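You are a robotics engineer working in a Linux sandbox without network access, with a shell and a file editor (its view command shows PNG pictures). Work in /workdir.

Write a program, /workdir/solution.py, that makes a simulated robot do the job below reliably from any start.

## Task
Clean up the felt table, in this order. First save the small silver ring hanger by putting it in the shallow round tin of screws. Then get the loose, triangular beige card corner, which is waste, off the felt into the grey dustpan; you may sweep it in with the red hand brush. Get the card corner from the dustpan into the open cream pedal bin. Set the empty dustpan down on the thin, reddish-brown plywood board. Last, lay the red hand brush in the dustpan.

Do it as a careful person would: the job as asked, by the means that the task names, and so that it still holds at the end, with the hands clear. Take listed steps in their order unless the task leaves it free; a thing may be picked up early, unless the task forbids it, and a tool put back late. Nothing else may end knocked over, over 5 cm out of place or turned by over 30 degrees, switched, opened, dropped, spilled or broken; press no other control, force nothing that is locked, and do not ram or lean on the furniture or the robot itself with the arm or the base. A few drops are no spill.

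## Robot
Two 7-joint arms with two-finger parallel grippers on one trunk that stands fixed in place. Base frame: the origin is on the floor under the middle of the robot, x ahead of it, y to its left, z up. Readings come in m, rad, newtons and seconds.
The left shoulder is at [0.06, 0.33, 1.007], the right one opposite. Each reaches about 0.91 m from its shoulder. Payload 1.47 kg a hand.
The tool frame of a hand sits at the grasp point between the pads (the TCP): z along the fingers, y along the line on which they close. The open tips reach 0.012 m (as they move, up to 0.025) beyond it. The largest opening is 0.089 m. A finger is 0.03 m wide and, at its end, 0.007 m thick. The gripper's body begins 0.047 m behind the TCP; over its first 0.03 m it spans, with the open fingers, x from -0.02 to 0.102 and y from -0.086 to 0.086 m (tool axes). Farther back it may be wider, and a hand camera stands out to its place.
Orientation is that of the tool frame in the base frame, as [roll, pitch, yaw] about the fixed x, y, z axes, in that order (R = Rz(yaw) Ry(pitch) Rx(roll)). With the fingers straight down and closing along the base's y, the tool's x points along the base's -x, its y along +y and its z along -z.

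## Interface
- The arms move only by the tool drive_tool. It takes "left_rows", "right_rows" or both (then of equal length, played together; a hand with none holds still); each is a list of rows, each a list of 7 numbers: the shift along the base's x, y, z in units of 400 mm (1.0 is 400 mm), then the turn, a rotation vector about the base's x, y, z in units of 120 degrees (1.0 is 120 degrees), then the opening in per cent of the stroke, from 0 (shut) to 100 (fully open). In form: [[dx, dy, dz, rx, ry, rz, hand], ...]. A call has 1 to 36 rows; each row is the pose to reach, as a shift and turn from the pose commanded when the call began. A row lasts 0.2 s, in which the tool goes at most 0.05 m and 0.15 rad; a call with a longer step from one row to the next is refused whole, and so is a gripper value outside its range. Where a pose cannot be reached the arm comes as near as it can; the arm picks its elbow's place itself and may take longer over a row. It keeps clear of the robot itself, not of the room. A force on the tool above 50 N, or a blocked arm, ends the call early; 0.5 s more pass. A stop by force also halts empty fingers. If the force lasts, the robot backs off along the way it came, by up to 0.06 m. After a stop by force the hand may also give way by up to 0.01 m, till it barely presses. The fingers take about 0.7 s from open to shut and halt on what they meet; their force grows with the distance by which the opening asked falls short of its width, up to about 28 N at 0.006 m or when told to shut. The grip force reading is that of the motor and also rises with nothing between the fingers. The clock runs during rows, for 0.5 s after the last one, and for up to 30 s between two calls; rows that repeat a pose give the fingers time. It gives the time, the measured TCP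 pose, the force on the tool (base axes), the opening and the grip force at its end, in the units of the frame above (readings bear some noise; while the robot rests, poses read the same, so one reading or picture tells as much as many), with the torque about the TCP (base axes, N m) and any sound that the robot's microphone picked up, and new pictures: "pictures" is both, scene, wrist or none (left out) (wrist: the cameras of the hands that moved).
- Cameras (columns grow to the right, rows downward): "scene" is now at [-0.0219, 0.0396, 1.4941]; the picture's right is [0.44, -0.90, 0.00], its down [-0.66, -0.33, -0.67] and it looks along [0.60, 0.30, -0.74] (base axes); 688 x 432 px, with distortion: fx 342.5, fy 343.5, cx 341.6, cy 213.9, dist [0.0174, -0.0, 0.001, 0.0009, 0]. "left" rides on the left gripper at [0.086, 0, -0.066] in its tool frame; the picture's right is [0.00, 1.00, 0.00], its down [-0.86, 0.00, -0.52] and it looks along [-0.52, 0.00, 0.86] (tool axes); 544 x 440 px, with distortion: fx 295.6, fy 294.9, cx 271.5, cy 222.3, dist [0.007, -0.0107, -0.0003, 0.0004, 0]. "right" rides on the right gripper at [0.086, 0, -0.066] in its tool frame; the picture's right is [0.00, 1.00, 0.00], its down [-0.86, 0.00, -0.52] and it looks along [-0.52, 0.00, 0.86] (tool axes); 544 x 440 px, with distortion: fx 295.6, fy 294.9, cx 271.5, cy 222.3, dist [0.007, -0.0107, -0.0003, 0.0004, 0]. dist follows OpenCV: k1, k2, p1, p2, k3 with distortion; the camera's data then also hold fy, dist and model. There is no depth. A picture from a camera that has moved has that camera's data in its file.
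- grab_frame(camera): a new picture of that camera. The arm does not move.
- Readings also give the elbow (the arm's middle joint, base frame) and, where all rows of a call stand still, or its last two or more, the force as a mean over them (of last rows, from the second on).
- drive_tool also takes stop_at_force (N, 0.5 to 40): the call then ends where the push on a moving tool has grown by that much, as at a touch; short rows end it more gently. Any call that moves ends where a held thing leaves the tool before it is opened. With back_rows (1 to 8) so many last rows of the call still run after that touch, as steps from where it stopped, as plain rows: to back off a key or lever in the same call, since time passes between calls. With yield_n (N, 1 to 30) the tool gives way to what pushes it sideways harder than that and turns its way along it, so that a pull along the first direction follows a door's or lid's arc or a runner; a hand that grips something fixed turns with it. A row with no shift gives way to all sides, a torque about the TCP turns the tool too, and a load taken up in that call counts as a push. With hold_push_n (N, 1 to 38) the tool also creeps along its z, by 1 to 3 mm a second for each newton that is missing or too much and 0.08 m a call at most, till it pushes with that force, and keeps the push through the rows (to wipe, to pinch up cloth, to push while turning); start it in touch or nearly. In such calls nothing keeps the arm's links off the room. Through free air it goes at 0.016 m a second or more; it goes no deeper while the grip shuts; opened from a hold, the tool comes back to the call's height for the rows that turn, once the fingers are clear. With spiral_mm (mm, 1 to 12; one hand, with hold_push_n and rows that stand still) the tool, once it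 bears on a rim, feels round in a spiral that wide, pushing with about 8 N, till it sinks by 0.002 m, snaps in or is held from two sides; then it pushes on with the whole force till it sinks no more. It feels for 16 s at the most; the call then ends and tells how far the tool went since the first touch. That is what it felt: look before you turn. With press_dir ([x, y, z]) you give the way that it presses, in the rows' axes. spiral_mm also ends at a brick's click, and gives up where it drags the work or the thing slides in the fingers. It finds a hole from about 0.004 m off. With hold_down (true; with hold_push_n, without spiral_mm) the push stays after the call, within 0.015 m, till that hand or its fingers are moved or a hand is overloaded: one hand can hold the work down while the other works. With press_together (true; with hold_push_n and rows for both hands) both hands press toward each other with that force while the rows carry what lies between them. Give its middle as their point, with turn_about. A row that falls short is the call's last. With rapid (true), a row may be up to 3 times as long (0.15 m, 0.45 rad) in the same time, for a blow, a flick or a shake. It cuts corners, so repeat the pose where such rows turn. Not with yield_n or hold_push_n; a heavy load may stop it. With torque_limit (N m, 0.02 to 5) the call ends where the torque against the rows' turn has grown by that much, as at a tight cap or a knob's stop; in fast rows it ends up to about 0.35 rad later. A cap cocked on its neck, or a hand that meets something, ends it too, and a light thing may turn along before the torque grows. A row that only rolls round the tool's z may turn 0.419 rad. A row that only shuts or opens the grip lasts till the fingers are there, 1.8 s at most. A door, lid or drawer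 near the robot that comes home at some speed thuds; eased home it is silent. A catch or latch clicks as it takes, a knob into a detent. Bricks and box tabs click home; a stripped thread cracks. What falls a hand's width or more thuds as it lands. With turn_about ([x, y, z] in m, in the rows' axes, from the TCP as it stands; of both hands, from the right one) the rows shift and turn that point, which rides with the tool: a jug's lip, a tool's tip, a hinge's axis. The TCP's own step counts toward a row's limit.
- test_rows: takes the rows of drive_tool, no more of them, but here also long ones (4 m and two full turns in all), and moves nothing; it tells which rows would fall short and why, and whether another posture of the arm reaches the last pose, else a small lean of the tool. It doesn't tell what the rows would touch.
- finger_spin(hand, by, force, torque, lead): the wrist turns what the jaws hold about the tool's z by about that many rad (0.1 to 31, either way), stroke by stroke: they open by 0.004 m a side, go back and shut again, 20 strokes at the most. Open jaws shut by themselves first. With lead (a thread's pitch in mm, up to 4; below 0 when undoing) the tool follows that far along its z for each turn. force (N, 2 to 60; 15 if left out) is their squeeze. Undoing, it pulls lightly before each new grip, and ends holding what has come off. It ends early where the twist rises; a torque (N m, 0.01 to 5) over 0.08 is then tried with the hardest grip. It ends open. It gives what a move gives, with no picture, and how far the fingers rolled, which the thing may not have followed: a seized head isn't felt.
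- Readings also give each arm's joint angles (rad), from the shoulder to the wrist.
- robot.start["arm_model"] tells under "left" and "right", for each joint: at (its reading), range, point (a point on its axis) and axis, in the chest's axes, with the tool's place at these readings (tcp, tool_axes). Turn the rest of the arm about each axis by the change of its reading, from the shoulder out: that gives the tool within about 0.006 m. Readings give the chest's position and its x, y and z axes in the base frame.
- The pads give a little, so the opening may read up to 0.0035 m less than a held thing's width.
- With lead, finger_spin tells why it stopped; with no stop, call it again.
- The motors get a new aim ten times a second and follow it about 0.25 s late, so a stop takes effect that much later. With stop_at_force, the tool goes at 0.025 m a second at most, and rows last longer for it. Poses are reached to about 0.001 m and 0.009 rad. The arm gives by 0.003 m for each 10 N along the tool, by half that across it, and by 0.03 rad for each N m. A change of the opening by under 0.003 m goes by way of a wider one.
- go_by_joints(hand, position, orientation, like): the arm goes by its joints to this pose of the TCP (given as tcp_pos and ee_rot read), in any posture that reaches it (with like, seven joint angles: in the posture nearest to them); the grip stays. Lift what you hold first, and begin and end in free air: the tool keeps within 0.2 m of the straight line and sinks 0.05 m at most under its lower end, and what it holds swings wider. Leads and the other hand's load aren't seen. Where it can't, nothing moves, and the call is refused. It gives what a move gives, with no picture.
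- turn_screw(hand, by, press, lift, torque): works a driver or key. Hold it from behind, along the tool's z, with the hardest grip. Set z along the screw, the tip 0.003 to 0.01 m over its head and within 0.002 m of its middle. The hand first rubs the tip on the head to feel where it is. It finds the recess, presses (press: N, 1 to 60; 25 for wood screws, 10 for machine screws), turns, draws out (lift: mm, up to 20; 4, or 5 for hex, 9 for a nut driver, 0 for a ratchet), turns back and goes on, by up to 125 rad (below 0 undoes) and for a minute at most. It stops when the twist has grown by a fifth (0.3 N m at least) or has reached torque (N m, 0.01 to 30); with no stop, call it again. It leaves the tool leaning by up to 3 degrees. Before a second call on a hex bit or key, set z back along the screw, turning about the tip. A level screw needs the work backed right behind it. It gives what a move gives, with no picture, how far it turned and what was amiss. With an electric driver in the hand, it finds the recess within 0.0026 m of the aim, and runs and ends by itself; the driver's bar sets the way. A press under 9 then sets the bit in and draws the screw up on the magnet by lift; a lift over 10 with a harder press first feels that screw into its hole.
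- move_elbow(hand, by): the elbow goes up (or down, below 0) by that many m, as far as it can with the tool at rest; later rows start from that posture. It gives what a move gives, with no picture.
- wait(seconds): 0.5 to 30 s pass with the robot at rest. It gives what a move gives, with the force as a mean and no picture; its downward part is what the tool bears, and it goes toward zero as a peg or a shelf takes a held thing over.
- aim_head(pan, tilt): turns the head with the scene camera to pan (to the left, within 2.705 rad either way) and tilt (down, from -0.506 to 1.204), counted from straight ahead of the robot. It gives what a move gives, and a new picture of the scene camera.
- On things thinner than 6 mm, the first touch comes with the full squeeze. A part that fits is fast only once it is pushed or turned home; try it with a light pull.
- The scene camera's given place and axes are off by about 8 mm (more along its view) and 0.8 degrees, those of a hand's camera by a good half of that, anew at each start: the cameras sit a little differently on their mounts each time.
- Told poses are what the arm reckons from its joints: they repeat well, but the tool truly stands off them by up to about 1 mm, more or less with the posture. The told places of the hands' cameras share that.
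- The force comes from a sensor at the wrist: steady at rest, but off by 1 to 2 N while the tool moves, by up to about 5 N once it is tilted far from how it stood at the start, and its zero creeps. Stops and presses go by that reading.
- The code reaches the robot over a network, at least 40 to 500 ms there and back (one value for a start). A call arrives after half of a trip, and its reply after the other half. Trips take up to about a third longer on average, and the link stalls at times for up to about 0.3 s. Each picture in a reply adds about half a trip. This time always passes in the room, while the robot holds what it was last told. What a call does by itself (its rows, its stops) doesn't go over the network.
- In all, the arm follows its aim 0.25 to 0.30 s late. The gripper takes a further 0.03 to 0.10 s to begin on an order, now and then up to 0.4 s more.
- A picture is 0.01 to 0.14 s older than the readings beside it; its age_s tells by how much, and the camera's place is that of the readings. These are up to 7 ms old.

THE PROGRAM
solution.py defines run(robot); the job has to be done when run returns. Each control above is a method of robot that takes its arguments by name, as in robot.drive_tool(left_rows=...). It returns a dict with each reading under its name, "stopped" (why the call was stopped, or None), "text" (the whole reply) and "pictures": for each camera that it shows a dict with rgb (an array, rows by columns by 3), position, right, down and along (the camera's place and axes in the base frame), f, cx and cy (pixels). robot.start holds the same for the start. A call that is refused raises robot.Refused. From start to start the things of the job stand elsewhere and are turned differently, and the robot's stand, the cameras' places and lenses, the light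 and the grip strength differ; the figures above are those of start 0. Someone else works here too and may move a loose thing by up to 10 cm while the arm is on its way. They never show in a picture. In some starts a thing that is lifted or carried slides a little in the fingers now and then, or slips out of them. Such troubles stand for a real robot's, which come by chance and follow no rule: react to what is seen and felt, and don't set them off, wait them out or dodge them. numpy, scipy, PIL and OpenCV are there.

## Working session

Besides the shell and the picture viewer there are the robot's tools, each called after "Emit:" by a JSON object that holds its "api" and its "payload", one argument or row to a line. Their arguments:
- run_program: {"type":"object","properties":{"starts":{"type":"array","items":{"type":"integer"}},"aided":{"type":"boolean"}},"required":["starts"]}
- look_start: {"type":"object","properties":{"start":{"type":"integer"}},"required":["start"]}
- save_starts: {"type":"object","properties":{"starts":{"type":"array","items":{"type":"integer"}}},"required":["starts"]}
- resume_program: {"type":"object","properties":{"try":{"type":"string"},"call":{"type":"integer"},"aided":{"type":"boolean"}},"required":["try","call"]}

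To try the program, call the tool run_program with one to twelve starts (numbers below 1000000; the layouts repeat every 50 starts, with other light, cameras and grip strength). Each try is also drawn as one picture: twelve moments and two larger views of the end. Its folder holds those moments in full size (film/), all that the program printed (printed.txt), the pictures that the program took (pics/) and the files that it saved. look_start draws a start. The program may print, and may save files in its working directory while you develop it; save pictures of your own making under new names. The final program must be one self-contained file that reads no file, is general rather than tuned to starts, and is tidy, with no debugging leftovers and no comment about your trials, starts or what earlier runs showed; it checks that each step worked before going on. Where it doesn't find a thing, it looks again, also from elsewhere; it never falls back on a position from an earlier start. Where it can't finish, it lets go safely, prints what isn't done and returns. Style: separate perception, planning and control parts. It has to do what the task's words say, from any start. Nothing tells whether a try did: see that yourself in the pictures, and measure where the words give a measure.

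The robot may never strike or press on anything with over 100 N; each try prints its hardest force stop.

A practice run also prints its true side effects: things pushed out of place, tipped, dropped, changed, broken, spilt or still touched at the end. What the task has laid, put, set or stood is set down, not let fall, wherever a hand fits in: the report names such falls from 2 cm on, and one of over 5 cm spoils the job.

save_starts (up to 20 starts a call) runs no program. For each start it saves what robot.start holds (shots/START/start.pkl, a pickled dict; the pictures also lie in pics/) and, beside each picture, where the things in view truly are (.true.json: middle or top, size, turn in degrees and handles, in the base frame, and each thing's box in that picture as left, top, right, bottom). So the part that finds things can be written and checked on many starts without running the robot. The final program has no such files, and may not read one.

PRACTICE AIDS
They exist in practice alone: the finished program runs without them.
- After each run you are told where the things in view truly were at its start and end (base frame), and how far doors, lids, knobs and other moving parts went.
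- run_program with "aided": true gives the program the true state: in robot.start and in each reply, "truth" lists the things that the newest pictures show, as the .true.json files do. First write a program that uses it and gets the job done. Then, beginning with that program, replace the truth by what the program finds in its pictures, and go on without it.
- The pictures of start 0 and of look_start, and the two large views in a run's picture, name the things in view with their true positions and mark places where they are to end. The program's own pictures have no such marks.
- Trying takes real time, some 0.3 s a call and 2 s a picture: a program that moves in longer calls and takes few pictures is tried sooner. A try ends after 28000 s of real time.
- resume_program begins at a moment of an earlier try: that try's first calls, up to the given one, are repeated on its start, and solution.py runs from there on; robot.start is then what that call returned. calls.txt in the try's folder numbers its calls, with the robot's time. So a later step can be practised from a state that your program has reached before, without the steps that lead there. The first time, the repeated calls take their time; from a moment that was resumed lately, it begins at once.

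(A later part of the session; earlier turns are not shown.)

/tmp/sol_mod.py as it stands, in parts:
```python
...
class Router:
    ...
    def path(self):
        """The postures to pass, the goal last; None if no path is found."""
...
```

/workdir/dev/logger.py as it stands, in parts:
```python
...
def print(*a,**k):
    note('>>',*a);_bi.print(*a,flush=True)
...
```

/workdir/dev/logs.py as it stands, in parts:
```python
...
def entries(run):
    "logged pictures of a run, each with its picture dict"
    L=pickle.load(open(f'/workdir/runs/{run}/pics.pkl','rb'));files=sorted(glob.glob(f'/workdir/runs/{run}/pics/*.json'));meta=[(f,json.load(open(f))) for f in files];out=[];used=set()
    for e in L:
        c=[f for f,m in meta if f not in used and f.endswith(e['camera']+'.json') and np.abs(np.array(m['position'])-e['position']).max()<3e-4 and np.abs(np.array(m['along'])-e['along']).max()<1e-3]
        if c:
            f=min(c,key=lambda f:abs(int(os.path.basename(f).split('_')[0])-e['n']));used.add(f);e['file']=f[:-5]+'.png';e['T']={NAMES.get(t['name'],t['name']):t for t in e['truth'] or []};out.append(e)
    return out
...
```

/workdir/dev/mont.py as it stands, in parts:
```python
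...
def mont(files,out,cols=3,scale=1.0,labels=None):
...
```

```bash
cd /workdir/dev; cat src/50_plan.py src/55_goals.py
```

```text
# ======================================================================================
# Planning: free space and paths
# ======================================================================================

Wall = namedtuple("Wall", "normal offset")
Load = namedtuple("Load", "shape pose")

LINK_MARGIN = 0.008
TRAVEL_MARGIN = 0.03
CLUTTER_HEIGHT = 0.045
GRAZE = 0.003
AMPLE = 0.08


def pair_gaps(a, a_radii, b, b_radii):
    """The gaps between every ball of one set and every ball of another."""
    square = ((a * a).sum(-1)[..., :, None] + (b * b).sum(-1)[..., None, :]
              - 2 * a @ np.swapaxes(b, -1, -2))
    return np.sqrt(np.maximum(square, 0)) - a_radii[:, None] - b_radii


def polyline(corners, step=0.03, turn_step=0.12):
    """Evenly spaced poses along a chain of poses, both ends included."""
    return corners[:1] + [pose for a, b in zip(corners, corners[1:])
                          for pose in line_of_poses(a, b, step, turn_step)]


class Room:
    """What one arm, with its opening and its load, has to keep clear of."""

    def __init__(self, hand, things, walls, other_arm, opening, load=None):
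        self.hand, self.things, self.walls, self.load = hand, things, walls, load
        self.other_arm = other_arm
        self.hand_balls = self.tool_balls = hand_balls(opening)
        if load:
            skin = load.pose.place(load.shape.skin)
            self.tool_balls = np.vstack([self.hand_balls, np.column_stack([skin, np.zeros(len(skin))])])

    def distance(self, points, floor=TABLE):
        flat = points.reshape(-1, 3)
        off_mast = flat - HEAD
        off_mast[:, 2] = np.maximum(off_mast[:, 2], 0)
        least = np.minimum.reduce([flat[:, 2] - floor, norm(off_mast) - 0.05, norm(flat - HEAD) - 0.14]
                                  + [wall.offset - flat @ wall.normal for wall in self.walls])
        for shape, pose in self.things:
            local = pose.local(flat)
            near = box_distance(local, shape.lows.min(0), shape.highs.max(0)) < 0.07 + AMPLE
            least[near] = np.minimum(least[near], shape.distance(local[near]))
        return least.reshape(points.shape[:-1])

    def tool_gaps(self, poses):
        """The free space round each ball of the hand and its load, at each of some tool poses."""
        centres = np.array([pose.place(self.tool_balls[:, :3]) for pose in poses])
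        return self.distance(centres) - self.tool_balls[:, 3]

    def tool_fits(self, poses, taking):
        """Whether the tool is free all along a line; a thing to be taken may touch what it lies by."""
        gaps = self.tool_gaps(poses)
        if taking:
            load = slice(len(self.hand_balls), None)
            gaps[:, load] -= np.clip(gaps[0, load].min(), -0.012, 0)
        return gaps.min() > -GRAZE

    def arm_clearance(self, joints, floor=TABLE):
        """The free space round the arm's links, and between the tool and the robot."""
        centres, radii, link = arm_balls(self.hand, joints, self.tool_balls)
        gaps = pair_gaps(centres, radii, *self.other_arm).min(-1) - 0.05
        links = (link > 0) & (link < 6)
        gaps[..., links] = np.minimum(gaps[..., links], self.distance(centres[..., links, :], floor)
                                      - radii[links] - LINK_MARGIN)
        for near, far in ((link <= 1, link >= 4), ((link == 2) | (link == 3), link == 6)):
            own = pair_gaps(centres[..., far, :], radii[far], centres[..., near, :], radii[near])
            gaps[..., far] = np.minimum(gaps[..., far], own.min(-1) + 0.005)
        return np.minimum(gaps[..., link > 0].min(-1), AMPLE)

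    def travel_clearance(self, joints):
        """The free space on a move by the joints, above any clutter and with a large load level."""
        floor = TABLE + CLUTTER_HEIGHT
        tcp, axes = tool_pose(self.hand, joints)
        centres = tcp[..., None, :] + self.tool_balls[:, :3] @ np.swapaxes(axes, -1, -2)
        clearance = np.minimum(self.arm_clearance(joints, floor),
                               (self.distance(centres, floor) - self.tool_balls[:, 3]).min(-1))
        if self.load and self.load.shape.radius > 0.1:
            clearance = np.minimum(clearance, 0.5 * ((axes @ self.load.pose.R)[..., 2, 2] - 0.75))
        return clearance

    def along(self, joints, poses):
        """The arm's clearance along a line of poses from each of some postures, and where each ends.

        The clearance is below zero for a posture in which the line cannot be followed.
        """
        track, miss = follow(self.hand, joints, poses)
        followed = (miss < 0.002) & (joint_room(track).min(1) > 0.1)
        return np.where(followed, self.arm_clearance(track).min(1), -1.0), track[:, -1]


class Router:
    """Finds a path in joint space between two postures."""

    def __init__(self, room, start, goal, margin, barred, rng):
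        self.room, self.margin, self.barred, self.rng = room, margin, barred, rng
        self.ends = np.array([start, goal])
        self.end_clearance = room.travel_clearance(self.ends)

    def slack(self, joints):
        """Clearance beyond what is needed; less is needed close to a cramped end of the path."""
        from_ends = abs(joints[:, None] - self.ends).max(-1)
        need = (self.end_clearance - 0.004 + 0.03 * from_ends).min(1)
        slack = self.room.travel_clearance(joints) - np.minimum(need, self.margin)
        for posture in self.barred:
            slack[abs(joints - posture).max(1) < np.minimum(0.4, from_ends.min(1))] = -1
        return slack

    def free(self, a, b):
        way = np.linspace(a, b, int(abs(b - a).sum() / 0.08) + 3)
        return self.slack(way[2::6]).min() > 0 and self.slack(way).min() > 0

    def samples(self, count, spread):
        start, goal = self.ends
        joints = start + self.rng.random((count, 1)) * (goal - start)
        scale = spread * self.rng.random((count, 1)) * [1.0, 0.8, 1.0, 0.8, 0.7, 0.7, 0.4]
        joints = joints + self.rng.normal(size=(count, 7)) * scale
        tcp, axes = tool_pose(self.room.hand, joints)
        joints = joints[(joint_room(joints) > 0.3) & (joints[:, 3] > 0.65) & (tcp[:, 0] > 0.05) & (axes[:, 2, 2] < 0)]
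        return joints[self.slack(joints) > 0.01]

    def path(self):
        """The postures to pass, the goal last; None if no path is found."""
        start, goal = self.ends
        if self.free(start, goal):
            return [goal]
        trees = [[(start, None)], [(goal, None)]]
        for spread in (0.7, 1.2, 1.2, 1.8, 1.8):
            nodes = self.samples(250, spread)
            for node in nodes[np.argsort(norm(nodes - start) + norm(nodes - goal))][:70]:
                links = [self.attach(tree, node) for tree in trees]
                if all(links):
                    return self.shortened(self.branch(links[0])[::-1] + self.branch(links[1])[1:])
        return None

    def attach(self, tree, node):
        nearest = sorted(tree[1:], key=lambda entry: norm(entry[0] - node))[:2]
        for parent in [tree[0]] + nearest:
            if self.free(parent[0], node):
                tree.append((node, parent))
                return tree[-1]
        return None

    @staticmethod
    def branch(entry):
        nodes = []
        while entry:
            node, entry = entry
            nodes.append(node)
        return nodes

    def shortened(self, nodes):
        kept, at = [], 0
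        while at < len(nodes) - 1:
            at = next((k for k in range(len(nodes) - 1, at + 1, -1) if self.free(nodes[at], nodes[k])), at + 1)
            kept.append(nodes[at])
        return kept


# ======================================================================================
# Planning: taking and setting down
# ======================================================================================

# The tool's pose in the thing's frame.
Grasp = namedtuple("Grasp", "pose width opening cost")
# A line into a tool pose, with the postures in which it can be entered and what each costs.
Access = namedtuple("Access", "line entries costs")
Goal = namedtuple("Goal", "pose cost")
# One end of a transfer: the line and the posture chosen for it.
Visit = namedtuple("Visit", "line entry")
Transfer = namedtuple("Transfer", "hand shape grasp pick goal cost")

FINGER_ROOM = 0.026
LIFT = 0.115
HOVER = 0.04


@lru_cache(maxsize=None)
def grasps_of(shape):
    """The ways to take a thing, the surest first."""
    found = []
    lean_cost = 0.6 if shape.radius > 0.06 else 4 if shape.radius > 0.03 else 30
    for point, width, cost, rolls in shape.grips:
        for lean, roll, flip in product(np.radians(shape.leans), np.radians(rolls), (0, np.pi)):
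            opening = np.clip(width + min(width, FINGER_ROOM) + 0.02 * abs(roll), 0.03, FULL_OPENING)
            balls, tips = hand_balls(opening), box(-.015, .015, -opening / 2, opening / 2, 0, tip_reach(width))
            axes = rot_x(roll) @ rot_z(flip) @ FINGERS_DOWN @ rot_y(lean)
            lowest = shape.floor - (tips @ axes[2]).min()
            tcp = point - np.clip((point[2] - lowest) / axes[2, 2], 0.006, 0.02) * axes[:, 2]
            pose = Pose(np.append(tcp[:2], max(tcp[2], lowest)), axes)
            if (shape.distance(pose.place(balls[:, :3])) - balls[:, 3]).min() > -0.002:
                extra = lean_cost * lean ** 2 + (0.4 + 1.5 * abs(roll) if roll else 0)
                found.append(Grasp(pose, width, opening, cost + extra))
    return sorted(found, key=lambda grasp: grasp.cost)


def hover_line(line, loaded):
    """The poses from the outer end of a line to just short of its inner end.

    A load goes straight down; an empty hand moves square to the line on which its jaws shut.
    """
    jaws = line[-1].R[:, 1]
    if loaded or abs(jaws[2]) < 0.1:
        return line[:-1] + [line[-1].raised(HOVER)]
    hover = line[-1].shifted((HOVER + 0.01) * unit(UP - jaws[2] * jaws))
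    return [line[0], hover.raised(0.03), hover]


def spread_out(joints, count):
    """The first postures of a list that differ clearly from each other."""
    kept = []
    for posture in joints:
        if len(kept) < count and all(abs(posture - other).max() > 0.25 for other in kept):
            kept.append(posture)
    return np.array(kept)


def cramp_cost(clearance):
    return 1.5 * np.clip(1 - clearance / 0.045, 0, 1) ** 2


def travel_cost(start, end):
    return 0.08 * (abs(end - start) * [1, 1, 1, 1, 1, 1, 0.4]).sum(-1)


def posture_cost(hand, joints):
    """Dislikes joints near their stops, and an elbow that is low or behind the shoulder."""
    elbow = link_frames(hand, joints)[2][0] - SHOULDER[hand]
    return (2.0 * np.maximum(0.5 - joint_room(joints), 0) + 1.0 * np.maximum(0.15 - elbow[..., 2], 0)
            + 2.0 * np.maximum(-elbow[..., 0], 0))


def other_hand(hand):
    return HANDS[hand == "left"]


class Planner:
    """Chooses hands, grasps and postures for a given state of the table and the arms."""

    def __init__(self, things, walls, joints):
        self.things, self.walls, self.joints = things, walls, joints

    def room(self, hand, opening, load=None, other_yields=False):
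        """The room for one arm; the other arm counts as it stands, unless it will make way."""
        other = other_hand(hand)
        centres, radii, link = arm_balls(other, self.joints[other], np.vstack([PALM_BALLS, (0, 0, -.03, .09)]))
        other_arm = (centres[link == 0], radii[link == 0] + 0.03) if other_yields else (centres, radii)
        things = [thing for name, thing in self.things.items() if not (load and name == load.shape.name)]
        return Room(hand, things, self.walls, other_arm, opening, load)

    def ways_out(self, hand, pose):
        """Lines on which the tool may leave a pose, with what each costs."""
        inward = unit((SHOULDER[hand] - pose.p) * [1, 1, 0])
        off_bin = unit((pose.p - self.things["bin"].pose.p) * [1, 1, 0])
        round_bin = np.cross(UP, inward) * np.sign(np.cross(UP, inward) @ off_bin)
        yield [pose, pose.raised(LIFT)], 0.0
        for side in (0.06 * inward, 0.07 * round_bin, 0.05 * inward + 0.12 * round_bin):
            yield [pose, pose.raised(0.045), pose.raised(LIFT).shifted(side)], 0.1 + norm(side)

    def access(self, room, pose, taking=False):
        """The best line to a tool pose; None if the pose is out of reach."""
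        hand = room.hand
        if norm(pose.p - SHOULDER[hand]) > 0.906:
            return None
        joints = postures(hand, pose)
        if not len(joints) or not room.tool_fits([pose], taking):
            return None
        joints = joints[::len(joints) // 90 + 1]
        clear = room.arm_clearance(joints)
        rank = np.argsort(posture_cost(hand, joints) + cramp_cost(clear))
        joints = spread_out(joints[rank[clear[rank] > 0]], 10)
        best = None
        for corners, cost in self.ways_out(hand, pose) if len(joints) else ():
            if not room.tool_fits(polyline(corners, 0.015), taking):
                continue
            clear, entries = room.along(joints, polyline(corners, 0.04))
            at_entry = room.travel_clearance(entries)
            ok = (clear > 0) & (joint_room(entries) > 0.22) & (at_entry > 0.003)
            costs = cost + posture_cost(hand, entries) + cramp_cost(clear) + cramp_cost(at_entry)
            if ok.any() and (best is None or costs[ok].min() < best.costs.min()):
                best = Access(corners[::-1], entries[ok], costs[ok])
            if ok.any() and np.minimum(clear, at_entry)[ok].max() > 0.03:
                break
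        return best

    def best_goal(self, room, goals, starts, start_costs, limit=np.inf):
        """The cheapest goal for the room's load: cost, goal, the start posture's index, visit."""
        best, reached = None, 0
        for goal in goals:
            if goal.cost + start_costs.min() + 0.2 > limit or reached >= 20:
                break
            way = self.access(room, goal.pose @ room.load.pose.inverse())
            if way:
                reached += 1
                total = start_costs[:, None] + way.costs + goal.cost + travel_cost(starts[:, None], way.entries)
                i, j = np.unravel_index(total.argmin(), total.shape)
                if total[i, j] < limit:
                    limit, best = total[i, j], (total[i, j], goal, i, Visit(way.line, way.entries[j]))
        return best

    def transfer(self, thing, goals, limit=np.inf):
        """The best way for one hand to take a thing to one of its goals; None if there is none."""
        best = None
        for grasp, hand in product(grasps_of(thing.shape), HANDS):
            if grasp.cost + goals[0].cost + 0.4 > limit:
                break
            room = self.room(hand, grasp.opening, Load(thing.shape, grasp.pose.inverse()), True)
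            way = self.access(room, thing.pose @ grasp.pose, taking=True)
            if way:
                costs = grasp.cost + way.costs + 0.5 * travel_cost(self.joints[hand], way.entries)
                found = self.best_goal(room, goals, way.entries, costs, limit)
                if found:
                    limit, goal, i, _ = found
                    best = Transfer(hand, thing.shape, grasp, Visit(way.line, way.entries[i]), goal, limit)
        return best

    def relay(self, thing, goals, spots, limit):
        """A transfer to one of some spots from which a second one reaches the goals."""
        spots = list(spots)
        for _ in range(8):
            first = self.transfer(thing, spots, limit - 1.5) if spots else None
            if not first:
                return None
            moved = Thing(thing.shape, first.goal.pose)
            later = Planner({**self.things, thing.shape.name: moved}, self.walls, self.joints)
            if later.transfer(moved, goals, min(limit - first.cost, goals[0].cost + 5)):
                return first
            spots = [spot for spot in spots if norm(spot.pose.p - moved.pose.p) > 0.07
                     or abs(wrap(spot.pose.yaw - moved.pose.yaw)) > 0.7]
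        return None

    def rest(self, hand):
        """A posture in which an arm is drawn in, high and well to its own side."""
        room, side = self.room(hand, FULL_OPENING), 1 if hand == "left" else -1
        best = (np.inf, None)
        for angle, radius, height in product((1.0, 0.5, 0.0), (0.2, 0.28), (1.25, 1.38)):
            place = SHOULDER[hand] * [1, 1, 0] + radius * heading(side * angle) + height * UP
            for yaw in side * angle + turns(4):
                joints = postures(hand, Pose(place, rot_z(yaw) @ FINGERS_DOWN), 16)
                if len(joints):
                    costs = (0.6 * (1 - angle) + posture_cost(hand, joints) + travel_cost(self.joints[hand], joints)
                             + 3 * cramp_cost(room.travel_clearance(joints) - 0.02))
                    best = min(best, (costs.min(), joints[costs.argmin()]), key=lambda entry: entry[0])
        return best[1]


# ======================================================================================
# Planning: where things are to go
# ======================================================================================

def by_cost(goals):
    return sorted(goals, key=lambda goal: goal.cost)


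def tilted_goals(shape, middles, tilts, tilt_cost):
    """Goals that bring the middle of a thing to given points, at any turn and some tilt."""
    goals = []
    for (middle, cost), tilt in product(middles, np.radians(tilts)):
        for toward, yaw in product(turns(8), turns(6)) if tilt else product([0], turns(12)):
            axes = rot_z(toward) @ rot_y(tilt) @ rot_z(yaw - toward)
            place = middle + 0.5 * shape.radius * np.sin(tilt) * UP - axes @ shape.middle
            goals.append(Goal(Pose(place, axes), cost + tilt_cost * tilt ** 2))
    return by_cost(goals)


def goals_in_tin(shape, tin):
    """Poses of the hanger just above the screws."""
    return tilted_goals(shape, [(tin.pose.place((0, 0, 0.0125 + shape.middle[2])), 0)], (0, 15), 8.0)


def goals_in_bin(shape, bin_):
    """Poses of the card in the bin's mouth, on the side away from the lid."""
    spots = [(0, -0.025, -0.03, 0), (0, -0.03, 0.015, 0.5)]
    middles = [(bin_.pose.place((x, y, BIN_HEIGHT + z)), cost) for x, y, z, cost in spots]
    return tilted_goals(shape, middles, (0, 25, 50, 70), 0.5)


def card_goals_in_pan(shape, pan):
    spots = [(0.05, 0, 0), (0.075, 0, 0.3), (0.06, 0.04, 0.4), (0.06, -0.04, 0.4)]
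    middles = [(pan.pose.place((x, y, PAN_FLOOR + shape.middle[2])), cost) for x, y, cost in spots]
    return tilted_goals(shape, middles, (0,), 0)


def goals_on_board(shape, board):
    """Poses of the dustpan with its whole body on the board, the nearer to the middle the better."""
    goals = []
    body = box(*PAN_BODY.T.ravel(), 0, 0)
    for yaw in turns(24):
        spread = (body @ rot_z(yaw).T)[:, :2]
        low, high = -BOARD_HALF - spread.min(0) + 0.008, BOARD_HALF - spread.max(0) - 0.008
        if (low > high + 0.002).any():
            continue
        inset = np.minimum(0.012, (high - low) / 2)
        ideal = np.clip(0, low + inset, high - inset)
        places = [np.clip(ideal + step, low, high) for step in [0, *ring(0.035, 0, 6)[:, :2]]]
        for place in np.unique(np.round(places, 3), axis=0):
            pose = Pose.flat(*place, yaw, BOARD_TOP)
            overhang = max(0, (abs(pose.place(shape.corners)[:, :2]) - BOARD_HALF).max())
            edge = np.minimum(place - low, high - place).min()
            goals.append(Goal(board.pose @ pose, 12 * norm(place) + 8 * overhang + 40 * max(0, 0.012 - edge)))
    return by_cost(goals)


@lru_cache(maxsize=None)
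def brush_places(shape):
    """Poses in the pan's frame with the brush's head on the floor, clear of the walls and the handle."""
    points = np.vstack([np.linspace(part.points[:, None], part.points[None], 11).reshape(-1, 3)
                        for part in shape.parts])
    points = np.unique(np.round(points / 0.004) * 0.004, axis=0)
    goals = []
    for yaw in turns(24):
        turned, head = (p @ rot_z(yaw).T + PAN_FLOOR * UP for p in (points, shape.parts[2].points))
        fitting = []
        for x, y in product(np.arange(0.02, 0.111, 0.015), np.arange(-0.06, 0.061, 0.015)):
            place = (x, y, 0) - rot_z(yaw) @ (shape.middle * [1, 1, 0])
            low, high = (head + place).min(0), (head + place).max(0)
            room = min(low[0] + 0.034, 0.16 - high[0], low[1] + 0.1185, 0.1185 - high[1])
            if room > 0.009:
                cost = 12 * np.hypot(x - 0.04, y) + 50 * max(0, 0.02 - room) + 10 * max(0, high[0] - 0.128)
                fitting.append(Goal(Pose.flat(*place[:2], yaw, PAN_FLOOR), cost))
        clear = (goal for goal in by_cost(fitting) if box_distance(
            (turned + goal.pose.p * [1, 1, 0])[:, None], PAN.lows[2:], PAN.highs[2:]).min() > 0.003)
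        goals += islice(clear, 2)
    return by_cost(goals)


def brush_goals_in_pan(shape, pan):
    return [Goal(pan.pose @ goal.pose, goal.cost) for goal in brush_places(shape)]
```

```bash
cd /workdir/dev; cat src/60_control.py; for f in logger.py aided_lib.py aided_run.py common.py logs.py tplan.py ed.py watchdog.py; do echo "## $f"; cat $f; done
```

```text
# ======================================================================================
# Control
# ======================================================================================

class Mishap(Trouble):
    """Something went otherwise than planned; the step can be tried again."""


class Arms:
    """Gives the robot its orders and keeps its latest readings."""

    def __init__(self, robot):
        self.robot, self.readings = robot, dict(robot.start)
        self.opening = {hand: self.width(hand) for hand in HANDS}

    def call(self, control, **arguments):
        reply = getattr(self.robot, control)(**arguments)
        self.readings.update(reply)
        return reply

    def joints(self, hand):
        return np.array(self.readings[f"{hand}_joint angles"])

    def pose(self, hand):
        return Pose(np.array(self.readings[f"{hand}_tcp_pos"]),
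                    Rotation.from_euler("xyz", self.readings[f"{hand}_ee_rot"]).as_matrix())

    def width(self, hand):
        return self.readings[f"{hand}_gripper_width"]

    def balls(self):
        """Centres and radii of balls round both arms as they stand."""
        arms = [arm_balls(hand, self.joints(hand), hand_balls(self.width(hand))) for hand in HANDS]
        return np.vstack([arm[0] for arm in arms]), np.concatenate([arm[1] for arm in arms])

    def play(self, hand, rows, **options):
        """Play rows of (shift, turn, opening); True if nothing stopped them."""
        scaled = [[*(shift / 0.4), *(spin / np.radians(120)), min(100.0, 100 * opening / FULL_OPENING)]
                  for shift, spin, opening in rows]
        return not self.call("drive_tool", **{f"{hand}_rows": scaled}, pictures="none", **options)["stopped"]

    def drive(self, hand, corners, step=0.022, **options):
        """Take the tool along straight lines through some poses; True if nothing stopped it."""
        poses = polyline([self.pose(hand), *corners], step, 0.09)[1:]
        for first in range(0, len(poses), 36):
            start = self.pose(hand)
            rows = [(pose.p - start.p, start.turn_to(pose), self.opening[hand]) for pose in poses[first:first + 36]]
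            if not self.play(hand, rows, **options):
                return False
        return True

    def set_opening(self, hand, opening, steps=1):
        openings = np.linspace(self.width(hand), opening, steps + 1)[1:]
        self.opening[hand] = opening
        self.play(hand, [(np.zeros(3), np.zeros(3), max(value, 0.0)) for value in openings])

    def go(self, hand, joints):
        """Move by the joints; False if the robot finds no way there."""
        pose = tool_pose(hand, joints)
        try:
            reply = self.call("go_by_joints", hand=hand, position=pose.p.tolist(), like=joints.tolist(),
                              orientation=Rotation.from_matrix(pose.R).as_euler("xyz").tolist())
        except self.robot.Refused:
            return False
        if reply["stopped"] and "left the tool" not in reply["stopped"]:
            raise Mishap("a move was stopped on its way")
        return True

    def match_elbow(self, hand, joints):
        """Bring the elbow to the height that it has in a posture."""
        rise = link_frames(hand, joints)[2][0][2] - link_frames(hand, self.joints(hand))[2][0][2]
        if abs(rise) > 0.005:
            self.call("move_elbow", hand=hand, by=float(rise))


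class Handler:
    """Takes things and sets them down, looking again at every stage."""

    JOINT_STEP = 0.5
    EMPTY = 0.0012

    def __init__(self, arms, eyes):
        self.arms, self.eyes = arms, eyes
        self.hand, self.load = None, None
        self.rng = np.random.default_rng(0)

    def planner(self):
        return Planner(self.eyes.things, self.eyes.walls, {hand: self.arms.joints(hand) for hand in HANDS})

    def room(self, hand):
        load = self.load if hand == self.hand else None
        return self.planner().room(hand, self.arms.width(hand) + (0.02 if load else 0), load)

    def travel(self, hand, goal):
        """Go to a posture by the joints, round everything that is in the way."""
        margin, barred = TRAVEL_MARGIN, []
        for _ in range(8):
            path = Router(self.room(hand), self.arms.joints(hand), goal, margin, barred, self.rng).path()
            if path is None:
                margin /= 2
                if margin < 0.005:
                    break
                continue
            stray = self.pass_through(hand, path)
            if stray is None:
                return
            barred.append(stray)
        raise Mishap("no free way for the arm")

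    def pass_through(self, hand, path):
        """Follow a path in short steps; gives the first posture that the arm did not take, if any."""
        for a, b in zip([self.arms.joints(hand), *path], path):
            for step in np.linspace(a, b, int(abs(b - a).max() / self.JOINT_STEP) + 2)[1:]:
                if not self.arms.go(hand, step):
                    return step
                self.check_load()
                meant, taken = arm_balls(hand, np.array([step, self.arms.joints(hand)]), PALM_BALLS)[0]
                if norm(meant - taken).max() > 0.025 and not np.allclose(step, path[-1]):
                    return step
        return None

    def use(self, hand):
        """Make a hand the working one, with the other arm out of its way."""
        if hand != self.hand:
            self.rest(other_hand(hand))
            self.hand = hand

    def rest(self, hand):
        self.travel(hand, self.planner().rest(hand))

    def check_load(self):
        if self.load and self.arms.width(self.hand) < self.EMPTY:
            shape, pose = self.load.shape, self.arms.pose(self.hand) @ self.load.pose
            self.load = None
            self.eyes.lose(shape.name, pose.place(shape.middle))
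            raise Mishap(f"the {shape.name} slipped out of the fingers")

    def line_is_free(self, room, line, taking):
        """Whether the arm, as it stands, can take the tool along a line."""
        corners = [self.arms.pose(self.hand), *line]
        clearance = room.along(self.arms.joints(self.hand)[None], polyline(corners, 0.03))[0][0]
        return clearance > -GRAZE and room.tool_fits(polyline(corners, 0.015)[::-1], taking)

    def enter(self, visit, room, taking):
        """Go to the outer end of a line, in a posture in which the line is free."""
        self.travel(self.hand, visit.entry)
        if not self.line_is_free(room, visit.line, taking):
            self.arms.match_elbow(self.hand, visit.entry)

    def leave(self, line):
        """Back out along a line from wherever the tool stands on it."""
        here = self.arms.pose(self.hand)
        way = hover_line(line, bool(self.load))[::-1]
        self.arms.drive(self.hand, [pose for pose in way[:-1] if pose.p[2] > here.p[2] + 0.002] + way[-1:])

    def close_in(self, end, force):
        """Go the last short way, and stop at a touch."""
        self.arms.drive(self.hand, [self.arms.pose(self.hand).toward(end, 0.2), end], stop_at_force=force)

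    def take(self, plan):
        """Pick up a thing as planned."""
        hand, shape, grasp, line = plan.hand, plan.shape, plan.grasp, plan.pick.line
        load = Load(shape, grasp.pose.inverse())
        self.use(hand)
        self.arms.set_opening(hand, grasp.opening)
        self.enter(plan.pick, self.planner().room(hand, grasp.opening, load), True)
        try:
            for hovering in (False, True):
                if not self.eyes.check(hand, shape.name) or self.eyes.things[shape.name].shape is not shape:
                    raise Mishap(f"the {shape.name} is not where it was")
                line = moved_line(line, self.eyes.things[shape.name].pose @ grasp.pose)
                if not self.line_is_free(self.planner().room(hand, grasp.opening, load),
                                         line[-1:] if hovering else line[1:], True):
                    raise Mishap(f"the way to the {shape.name} is not free")
                if not hovering and not self.arms.drive(hand, hover_line(line, False)[1:]):
                    raise Mishap("the hand met something")
            self.close_in(line[-1], 4)
            if norm(self.arms.pose(hand).p - line[-1].p) > 0.004:
                raise Mishap(f"the hand did not get down to the {shape.name}")
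            self.arms.set_opening(hand, 0.0, steps=2 + int(60 * grasp.opening))
            if not max(0.3 * grasp.width, self.EMPTY) < self.arms.width(hand) < grasp.width + 0.012:
                self.arms.set_opening(hand, grasp.opening)
                raise Mishap(f"the fingers did not get hold of the {shape.name}")
        except Mishap:
            self.leave(line)
            raise
        self.load = load
        self.leave(line)
        self.check_load()

    def put(self, target, goals_for, touch):
        """Take the load to the best of its goals, and let go of it there."""
        for _ in range(5):
            room = self.room(self.hand)
            seen = self.eyes.things[target]
            found = self.planner().best_goal(room, goals_for(self.load.shape, seen),
                                             self.arms.joints(self.hand)[None], np.zeros(1))
            if not found:
                raise Mishap(f"the {target} is out of reach")
            _, goal, _, visit = found
            self.enter(visit, room, False)
            if self.lower(target, seen.pose.inverse() @ goal.pose, visit.line, touch):
                return
        raise Mishap(f"no way to set the {self.load.shape.name} down")

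    def lower(self, target, goal, line, touch):
        """Go down a line to a goal given in the target's frame, and let go; False if that cannot be done."""
        hand = self.hand
        for hovering in (False, True):
            found = self.eyes.check(hand, target, self.load)
            self.check_load()
            aim = self.eyes.things[target].pose @ goal @ self.load.pose.inverse()
            free = found and norm(aim.p - line[-1].p) < 0.035
            if free:
                line = moved_line(line, aim)
                free = self.line_is_free(self.room(hand), line[-1:] if hovering else line[1:], False)
            if not free or not hovering and not self.arms.drive(hand, hover_line(line, True)[1:]):
                self.leave(line)
                return False
        self.close_in(line[-1].raised(-0.006 if touch else 0), touch or 3)
        self.check_load()
        self.let_go()
        self.leave(line)
        return True

    def let_go(self):
        shape, pose = self.load.shape, self.arms.pose(self.hand) @ self.load.pose
        self.load, width = None, self.arms.width(self.hand)
        self.arms.set_opening(self.hand, width + np.clip(width, 0.015, 0.02), steps=3)
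        self.eyes.expect(shape, pose)


def moved_line(line, end):
    """A line shifted and turned to a new end; a large change is a mishap."""
    if norm(end.p - line[-1].p) > 0.035 or norm(line[-1].turn_to(end)) > 0.6:
        raise Mishap("something has moved")
    return [Pose(pose.p + end.p - line[-1].p, end.R) for pose in line]
## logger.py

import pickle as _pk, builtins as _bi, time as _time
NAMES={'picture hanger':'hanger','screw tin':'tin','card corner':'card','dustpan':'dustpan','pedal bin':'bin','plywood backing board':'board','hand brush':'brush'}
np.set_printoptions(precision=3,suppress=True,linewidth=220)
_call=Arms.call;LAST={};PICS=[];CTX={};_LOG=[]
def note(*a):
    if not _LOG: _LOG.append(open('log.txt','w'))
    _bi.print(*a,file=_LOG[0],flush=True)
def print(*a,**k):
    note('>>',*a);_bi.print(*a,flush=True)
def keep(arms,r):
    for c,p in (r.get('pictures') or {}).items():
        H=CTX.get('H');load=H and H.load
        PICS.append(dict(camera=c,position=np.array(p['position']),along=np.array(p['along']),n=CTX.get('n',0),stage=CTX.get('stage'),truth=r.get('truth'),
            readings={k:v for k,v in arms.readings.items() if k.startswith(('left_','right_'))},
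            load=(H.hand,load.shape.name,load.pose.p,load.pose.R) if load else None))
        _pk.dump(PICS,open('pics.pkl','wb'))
def call(self,control,**a):
    if not PICS: keep(self,self.robot.start)
    CTX['n']=CTX.get('n',0)+1
    try: r=_call(self,control,**a)
    except self.robot.Refused as e: note('REFUSED',control,e,a.get('like'));raise
    keep(self,r)
    h=a.get('hand') or ('left' if 'left_rows' in a else 'right' if 'right_rows' in a else None);o='%3d %6.1f %s '%(CTX['n'],r.get('time',0),control[:5])
    if h: o+='%s p%s w%.4f F%s '%(h[0],self.pose(h).p,self.width(h),np.array(r[h+'_wrist_force']))
    if 'camera' in a: o+=a['camera']
    if 'like' in a and abs(self.joints(h)-a['like']).max()>.15: o+='dq%s '%(self.joints(h)-a['like']).round(2)
    if r.get('stopped'): o+='STOP '+r['stopped'][:110]
    snd=[l for l in r.get('text','').split('\n') if 'heard' in l.lower() or 'thud' in l.lower()]
    if snd: o+=' SOUND %s'%snd
    for t in r.get('truth') or []:
        n=NAMES.get(t['name'])
        if n:
            v=(*t['centre'],t['yaw'],t['tilt'])
            if n in LAST and (norm(np.array(v[:3])-LAST[n][:3])>0.002 or abs(v[3]-LAST[n][3])>1.5 or abs(v[4]-LAST[n][4])>1.5):
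                o+=' [%s %s'%(n,v)
                if h: o+=' rel%s'%self.pose(h).local(v[:3])
                o+=']';LAST[n]=v
            LAST.setdefault(n,v)
    note(o);return r
Arms.call=call
## aided_lib.py
class Eyes:
    def __init__(s,arms):
        s.arms=arms;s.things={};s.read(arms.readings)
        pan=s.things['dustpan'].pose;n=-pan.R[:,0];n=n*np.cos(0.13)-UP*np.sin(0.13);s.walls=[Wall(n,pan.place((-(0.85-0.288),0,0))@n)]
    def read(s,r,skip=None):
        seen=[]
        for t in r.get('truth',[]):
            n=NAMES.get(t['name'])
            if n and n!=skip:
                z=t['foot_top_z'][0];z=0.8 if z<0.8015 else z
                s.things[n]=Thing(STANCES[n][0],Pose.flat(*t['centre'][:2],np.radians(t['yaw']+(135 if n=='card' else 0)),z));seen.append(n)
        return seen
    def check(s,hand,name,load=None):
        s.read(s.arms.call('grab_frame',camera=hand),load and load.shape.name)
        if load and load.shape.name=='dustpan' or name=='bin': s.head(s.things[name].pose.p+(0.3*UP if name=='bin' else 0),0,load and load.shape.name)
        return True
    def in_hand(s,hand,load): return load
    def lose(s,name,p): pass
    def expect(s,shape,pose): s.things[shape.name]=Thing(shape,pose)
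    def head(s,p,up=0,skip=None):
        d=p-HEAD;s.read(s.arms.call('aim_head',pan=float(bearing(d)),tilt=float(min(1.2,np.arctan2(-d[2],norm(d[:2]))-up))),skip)
## aided_run.py
def run(robot):
    arms=Arms(robot);eyes=Eyes(arms);H=CTX['H']=Handler(arms,eyes);CTX['stage']='survey'
    eyes.head(eyes.things['bin'].pose.p+0.3*UP);eyes.head(eyes.things['tin'].pose.p,0.1)
    for name,target,gf,touch in (('hanger','tin',goals_in_tin,0),('card','dustpan',card_goals_in_pan,3),('card','bin',goals_in_bin,0),('dustpan','board',goals_on_board,6),('brush','dustpan',brush_goals_in_pan,6)):
        for attempt in range(3):
            note('=====',name,target,attempt)
            try:
                if not H.load:
                    if name not in eyes.things: print('not seen');break
                    CTX['stage']=('look',name,target)
                    if target in('board',) or name=='brush': eyes.head(eyes.things[name].pose.p,0.1)
                    th=eyes.things[name];plan=H.planner().transfer(th,gf(th.shape,eyes.things[target]))
                    if not plan: print('no plan',name);break
                    note('plan',plan.hand,'%.1f'%plan.cost,plan.grasp.pose.p,'lean %.0f roll %.0f'%(np.degrees(np.arccos(-plan.grasp.pose.R[2,2])),np.degrees(np.arcsin(plan.grasp.pose.R[2,1]))))
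                    CTX['stage']=('take',name,target);H.take(plan);CTX['stage']=('held',name,target);eyes.check(H.hand,name,H.load)
                CTX['stage']=('put',name,target);H.put(target,gf,touch);CTX['stage']=('done',name,target);eyes.check(H.hand,name)
                if target in ('tin','bin'): eyes.things.pop(name,None)
                break
            except Mishap as e:
                print('MISHAP',name,e);CTX['stage']=('mishap',name,target);eyes.head(eyes.things[name].pose.p*[1,1,0]+0.8*UP)
    CTX['stage']='end';eyes.head(eyes.things['board'].pose.p,0.1)
## common.py
import pickle,json,glob,os
import numpy as np
def load(s):
    d=pickle.load(open(f'/workdir/shots/{s}/start.pkl','rb'))
    T={}
    for c in ('scene','left','right'):
        for t in json.load(open(f'/workdir/shots/{s}/pics/000_{c}.true.json'))['things']: T[t['name']]=t
    return d,T
def starts(): return sorted(int(os.path.basename(p)) for p in glob.glob('/workdir/shots/*'))
import cv2
def proj(p,X):
    X=np.asarray(X,float);d=X-p['position'];z=d@p['along'];x=d@p['right']/z;y=d@p['down']/z;k=p['dist'];r2=x*x+y*y;f=1+k[0]*r2+k[1]*r2*r2
    u=p['f']*(x*f+2*k[2]*x*y+k[3]*(r2+2*x*x))+p['cx'];v=p['fy']*(y*f+k[2]*(r2+2*y*y)+2*k[3]*x*y)+p['cy']
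    bad=(z<0.02)|(r2>2.5)
    return np.stack([np.where(bad,-99,u),np.where(bad,-99,v)],-1)
def ray(p,uv):
    K=np.array([[p['f'],0,p['cx']],[0,p['fy'],p['cy']],[0,0,1]]);n=cv2.undistortPoints(np.array(uv,float).reshape(-1,1,2),K,np.array(p['dist'],float)).reshape(-1,2)
    return n[:,:1]*p['right']+n[:,1:]*p['down']+p['along']
def onz(p,uv,z):
    r=ray(p,uv);return p['position']+r*((z-p['position'][2])/r[:,2])[:,None]
def tri(obs):
    A=np.zeros((3,3));b=np.zeros(3)
    for p,uv in obs:
        r=ray(p,[uv])[0];r/=np.linalg.norm(r);M=np.eye(3)-np.outer(r,r);A+=M;b+=M@p['position']
    X=np.linalg.solve(A,b);return X,[float(np.linalg.norm(proj(p,X)-uv).round(1)) for p,uv in obs]
def ortho(p,x0,x1,y0,y1,res,z=0.8,grid=0.1):
    xs=np.arange(x1,x0,-res);ys=np.arange(y1,y0,-res);X=np.stack(np.broadcast_arrays(xs[:,None],ys[None],z),-1);uv=proj(p,X).astype(np.float32)
    im=cv2.remap(p['rgb'],uv[...,0],uv[...,1],cv2.INTER_LINEAR)
    if grid:
        for x in np.arange(np.ceil(x0/grid)*grid,x1,grid):
            r=int(round((x1-x)/res));im[max(r,0):r+1,::3]=(0,255,255);cv2.putText(im,'%.2f'%x,(0,r),0,0.35,(255,255,0))
        for y in np.arange(np.ceil(y0/grid)*grid,y1,grid):
            c=int(round((y1-y)/res));im[::3,max(c,0):c+1]=(0,255,255);cv2.putText(im,'%.2f'%y,(c,10),0,0.35,(255,255,0))
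    return im
def loadpic(f):
    p=json.load(open(f[:-4]+'.json'));p={k:(np.array(v) if isinstance(v,list) else v) for k,v in p.items()};p['rgb']=cv2.imread(f)[...,::-1].copy();return p
def src():
    return ''.join(open(f).read() for f in sorted(glob.glob('/workdir/dev/src/*.py')))
def module():
    import types,sys
    open('/tmp/sol_mod.py','w').write(src());m=types.ModuleType('sol');exec(compile(src(),'/tmp/sol_mod.py','exec'),m.__dict__);return m
def balls_of(S,r):
    C=[];R=[]
    if 'left_joint angles' not in r:
        c,p=list(r['pictures'].items())[0]
        if c=='scene': return np.zeros((0,3)),np.zeros(0)
        tool=S.Pose(p['position'],np.stack([p['right'],p['down'],p['along']],1))@S.HAND_CAMERA.inverse();b=S.hand_balls(0.089)
        return tool.place(b[:,:3]),b[:,3]*1.1+0.003
    for h in S.HANDS:
        c,rr,_=S.arm_balls(h,np.array(r[h+'_joint angles']),S.hand_balls(r[h+'_gripper_width']));C.append(c);R.append(rr)
    return np.vstack(C),np.concatenate(R)*1.1+0.003
NAMES={'picture hanger':'hanger','screw tin':'tin','card corner':'card','dustpan':'dustpan','pedal bin':'bin','plywood backing board':'board','hand brush':'brush'}
def truth_things(S,T):
    out={}
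    for k,n in NAMES.items():
        if k in T:
            t=T[k];yaw=np.radians(t['yaw']+(135 if n=='card' else 0))
            out[n]=S.Thing(S.STANCES[n][0],S.Pose.flat(*t['centre'][:2],yaw))
    return out
def truth_wall(S,things):
    pan=things['dustpan'].pose;n=-pan.R[:,0];n=n*np.cos(0.13)-S.UP*np.sin(0.13)
    foot=pan.place((-(0.85-0.288),0,0));return [S.Wall(n,foot@n)]
## logs.py
import sys,time; sys.path.insert(0,'/workdir/dev')
from common import *; from mont import mont
def entries(run):
    "logged pictures of a run, each with its picture dict"
    L=pickle.load(open(f'/workdir/runs/{run}/pics.pkl','rb'));files=sorted(glob.glob(f'/workdir/runs/{run}/pics/*.json'));meta=[(f,json.load(open(f))) for f in files];out=[];used=set()
    for e in L:
        c=[f for f,m in meta if f not in used and f.endswith(e['camera']+'.json') and np.abs(np.array(m['position'])-e['position']).max()<3e-4 and np.abs(np.array(m['along'])-e['along']).max()<1e-3]
        if c:
            f=min(c,key=lambda f:abs(int(os.path.basename(f).split('_')[0])-e['n']));used.add(f);e['file']=f[:-5]+'.png';e['T']={NAMES.get(t['name'],t['name']):t for t in e['truth'] or []};out.append(e)
    return out
if __name__=='__main__':
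    fs=[];lab=[]
    kind,name=sys.argv[1:3]
    for run in sys.argv[5:]:
        for e in entries(run):
            if e['stage'] and e['stage'][0] in kind.split(',') and e['stage'][1]==name: fs.append(e['file']);lab.append(run[9:]+' '+os.path.basename(e['file'])[:-4]+' '+e['stage'][0])
    mont(fs,'/workdir/view/a.png',int(sys.argv[3]),float(sys.argv[4]),lab);print(len(fs))
## tplan.py
import sys,time; sys.path.insert(0,'/workdir/dev')
from common import *
S=module();np.set_printoptions(precision=2,suppress=True,linewidth=200)
for s in map(int,sys.argv[1:]):
    d,T=load(s);th=truth_things(S,T);W=truth_wall(S,th);J={h:np.array(d[h+'_joint angles']) for h in S.HANDS}
    out='%2d '%s
    for name,target,gf in (('hanger','tin',S.goals_in_tin),('card','dustpan',S.card_goals_in_pan),('card','bin',S.goals_in_bin),('dustpan','board',S.goals_on_board),('brush','dustpan',S.brush_goals_in_pan)):
        if name not in th: continue
        t=time.time();P=S.Planner(th,W,J);G=gf(th[name].shape,th[target]);x=P.transfer(th[name],G)
        if x is None: out+='| %s NONE %.1fs'%(name[:4],time.time()-t);pose=G[0].pose
        else:
            pose=x.goal.pose;out+='| %s %s c%.1f g%.1f l%2d'%(name[:4],x.hand[0],x.cost,x.goal.cost,round(np.degrees(np.arccos(-x.grasp.pose.R[2,2]))))
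            if name=='brush': out+=' x%.2f s%d'%(x.grasp.pose.p[0],round(np.degrees(np.arcsin(x.grasp.pose.R[2,1]))))
            out+=' %.0fs'%(time.time()-t)
        if target in('tin','bin'): del th[name]
        else: th[name]=S.Thing(th[name].shape,pose)
    print(out,flush=True)
## ed.py
def sub(f,a,b):
    f=f if '/' in f else '/workdir/dev/src/'+[x for x in sorted(__import__('os').listdir('/workdir/dev/src')) if x.startswith(f)][0]
    s=open(f).read();assert s.count(a)==1,(f,s.count(a),a);open(f,'w').write(s.replace(a,b))
def between(f,a,b,new):
    "replace from the start of a up to (not including) b; b None: to the end"
    f=f if '/' in f else '/workdir/dev/src/'+[x for x in sorted(__import__('os').listdir('/workdir/dev/src')) if x.startswith(f)][0]
    s=open(f).read();assert s.count(a)==1,(f,s.count(a),a);i=s.index(a);j=len(s) if b is None else s.index(b,i+1);open(f,'w').write(s[:i]+new+s[j:])
## watchdog.py

import threading as _th, os as _os, sys as _sys
_inner_run = run
def run(robot):
    def _die():
        print('WATCHDOG: too long'); _sys.stdout.flush(); _os._exit(3)
    _t = _th.Timer(WATCHDOG_S, _die); _t.daemon = True; _t.start()
    try:
        _inner_run(robot)
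    finally:
        _t.cancel()
```

View /workdir/start0/pics/000_scene.png

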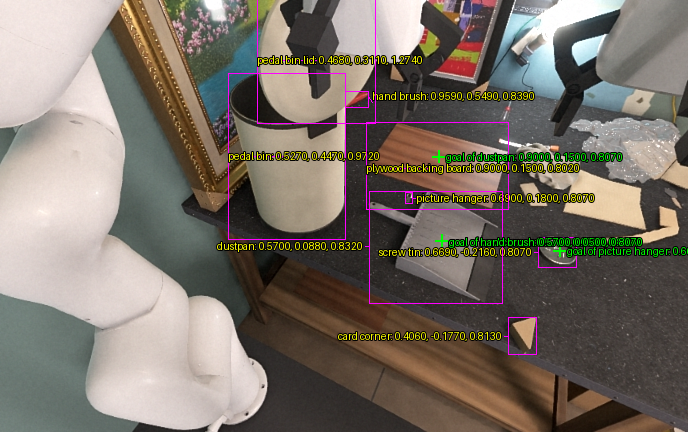

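```bash
cd /workdir/dev; cat mont.py; python3 - <<'E'
from logs import *
es=entries('013_start2')
for e in es: print(os.path.basename(e['file']),e['stage'],e['load'] and e['load'][1])
mont([e['file'] for e in es],'/workdir/view/a.png',6,0.55,[os.path.basename(e['file'])[:-4] for e in es])
print(json.dumps(es[3]['truth'])[:2500])
E
```

```text
import sys,glob
from PIL import Image,ImageDraw
def mont(files,out,cols=3,scale=1.0,labels=None):
    ims=[Image.open(f).convert('RGB') if isinstance(f,str) else Image.fromarray(f) for f in files]
    w=int(max(i.width for i in ims)*scale);h=int(max(i.height for i in ims)*scale)
    W=Image.new('RGB',(w*cols,h*((len(ims)+cols-1)//cols)))
    for k,i in enumerate(ims):
        i=i.resize((int(i.width*scale),int(i.height*scale)),Image.LANCZOS if scale<1 else Image.BICUBIC)
        l=labels[k] if labels else (files[k].split('/')[-1] if isinstance(files[k],str) else str(k))
        ImageDraw.Draw(i).text((3,3),str(l),fill=(255,255,0))
        W.paste(i,(w*(k%cols),h*(k//cols)))
    W.save(out)
if __name__=='__main__':
    mont(sys.argv[4:],sys.argv[1],int(sys.argv[2]),float(sys.argv[3]))
000_scene.png survey None
000_right.png survey None
000_left.png survey None
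001_scene.png survey None
002_scene.png survey None
013_left.png ('take', 'hanger', 'tin') None
015_left.png ('take', 'hanger', 'tin') None
020_left.png ('held', 'hanger', 'tin') hanger
025_scene.png ('mishap', 'hanger', 'tin') None
032_left.png ('take', 'hanger', 'tin') None
034_scene.png ('mishap', 'hanger', 'tin') None
043_left.png ('take', 'card', 'dustpan') None
046_left.png ('take', 'card', 'dustpan') None
051_left.png ('held', 'card', 'dustpan') card
057_left.png ('put', 'card', 'dustpan') card
059_left.png ('put', 'card', 'dustpan') card
064_left.png ('done', 'card', 'dustpan') None
067_left.png ('take', 'card', 'bin') None
070_left.png ('take', 'card', 'bin') None
075_left.png ('held', 'card', 'bin') card
080_left.png ('put', 'card', 'bin') card
081_scene.png ('put', 'card', 'bin') card
083_left.png ('put', 'card', 'bin') card
084_scene.png ('put', 'card', 'bin') card
089_left.png ('done', 'card', 'bin') None
090_scene.png ('look', 'dustpan', 'board') None
096_left.png ('take', 'dustpan', 'board') None
098_left.png ('take', 'dustpan', 'board') None
103_left.png ('held', 'dustpan', 'board') dustpan
104_scene.png ('held', 'dustpan', 'board') dustpan
114_left.png ('put', 'dustpan', 'board') dustpan
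115_scene.png ('put', 'dustpan', 'board') dustpan
117_left.png ('put', 'dustpan', 'board') dustpan
118_scene.png ('put', 'dustpan', 'board') dustpan
122_left.png ('done', 'dustpan', 'board') None
123_scene.png ('look', 'brush', 'dustpan') None
132_left.png ('take', 'brush', 'dustpan') None
134_left.png ('take', 'brush', 'dustpan') None
139_left.png ('held', 'brush', 'dustpan') brush
142_left.png ('put', 'brush', 'dustpan') brush
144_left.png ('put', 'brush', 'dustpan') brush
149_left.png ('done', 'brush', 'dustpan') None
150_scene.png end None
[{"name": "picture hanger", "centre": [0.489, 0.28, 0.807], "size": [0.033, 0.017, 0.016], "yaw": 0.0, "tilt": 2, "foot_top_z": [0.798, 0.815]}, {"name": "screw tin", "centre": [0.471, -0.146, 0.807], "size": [0.084, 0.081, 0.014], "yaw": 110.0, "tilt": 0, "foot_top_z": [0.8, 0.814]}, {"name": "card corner", "centre": [0.402, -0.036, 0.813], "size": [0.054, 0.054, 0.027], "yaw": -11.0, "tilt": 0, "foot_top_z": [0.8, 0.827]}, {"name": "dustpan", "centre": [0.37, 0.187, 0.832], "size": [0.343, 0.245, 0.064], "yaw": -90.0, "tilt": 0, "foot_top_z": [0.8, 0.864], "handles": [[0.37, 0.306, 0.849]]}, {"name": "pedal bin", "centre": [0.34, 0.51, 0.972], "size": [0.25, 0.25, 0.345], "yaw": 0.0, "tilt": 0, "foot_top_z": [0.8, 1.145]}, {"name": "plywood backing board", "centre": [0.744, 0.359, 0.802], "size": [0.39, 0.29, 0.004], "yaw": 106.0, "tilt": 0, "foot_top_z": [0.8, 0.804]}, {"name": "hand brush", "centre": [0.807, 0.664, 0.839], "size": [0.284, 0.036, 0.078], "yaw": -167.0, "tilt": 0, "foot_top_z": [0.8, 0.878], "handles": [[0.89, 0.684, 0.863]]}, {"name": "pedal bin lid", "centre": [0.34, 0.658, 1.274], "handles": [[0.34, 0.655, 1.41]], "moves": "turns", "axis": [-1.0, 0.0, 0.0], "pivot": [0.34, 0.635, 1.149], "now": 94.0, "shut_open":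 [0.0, 94.0]}]
```

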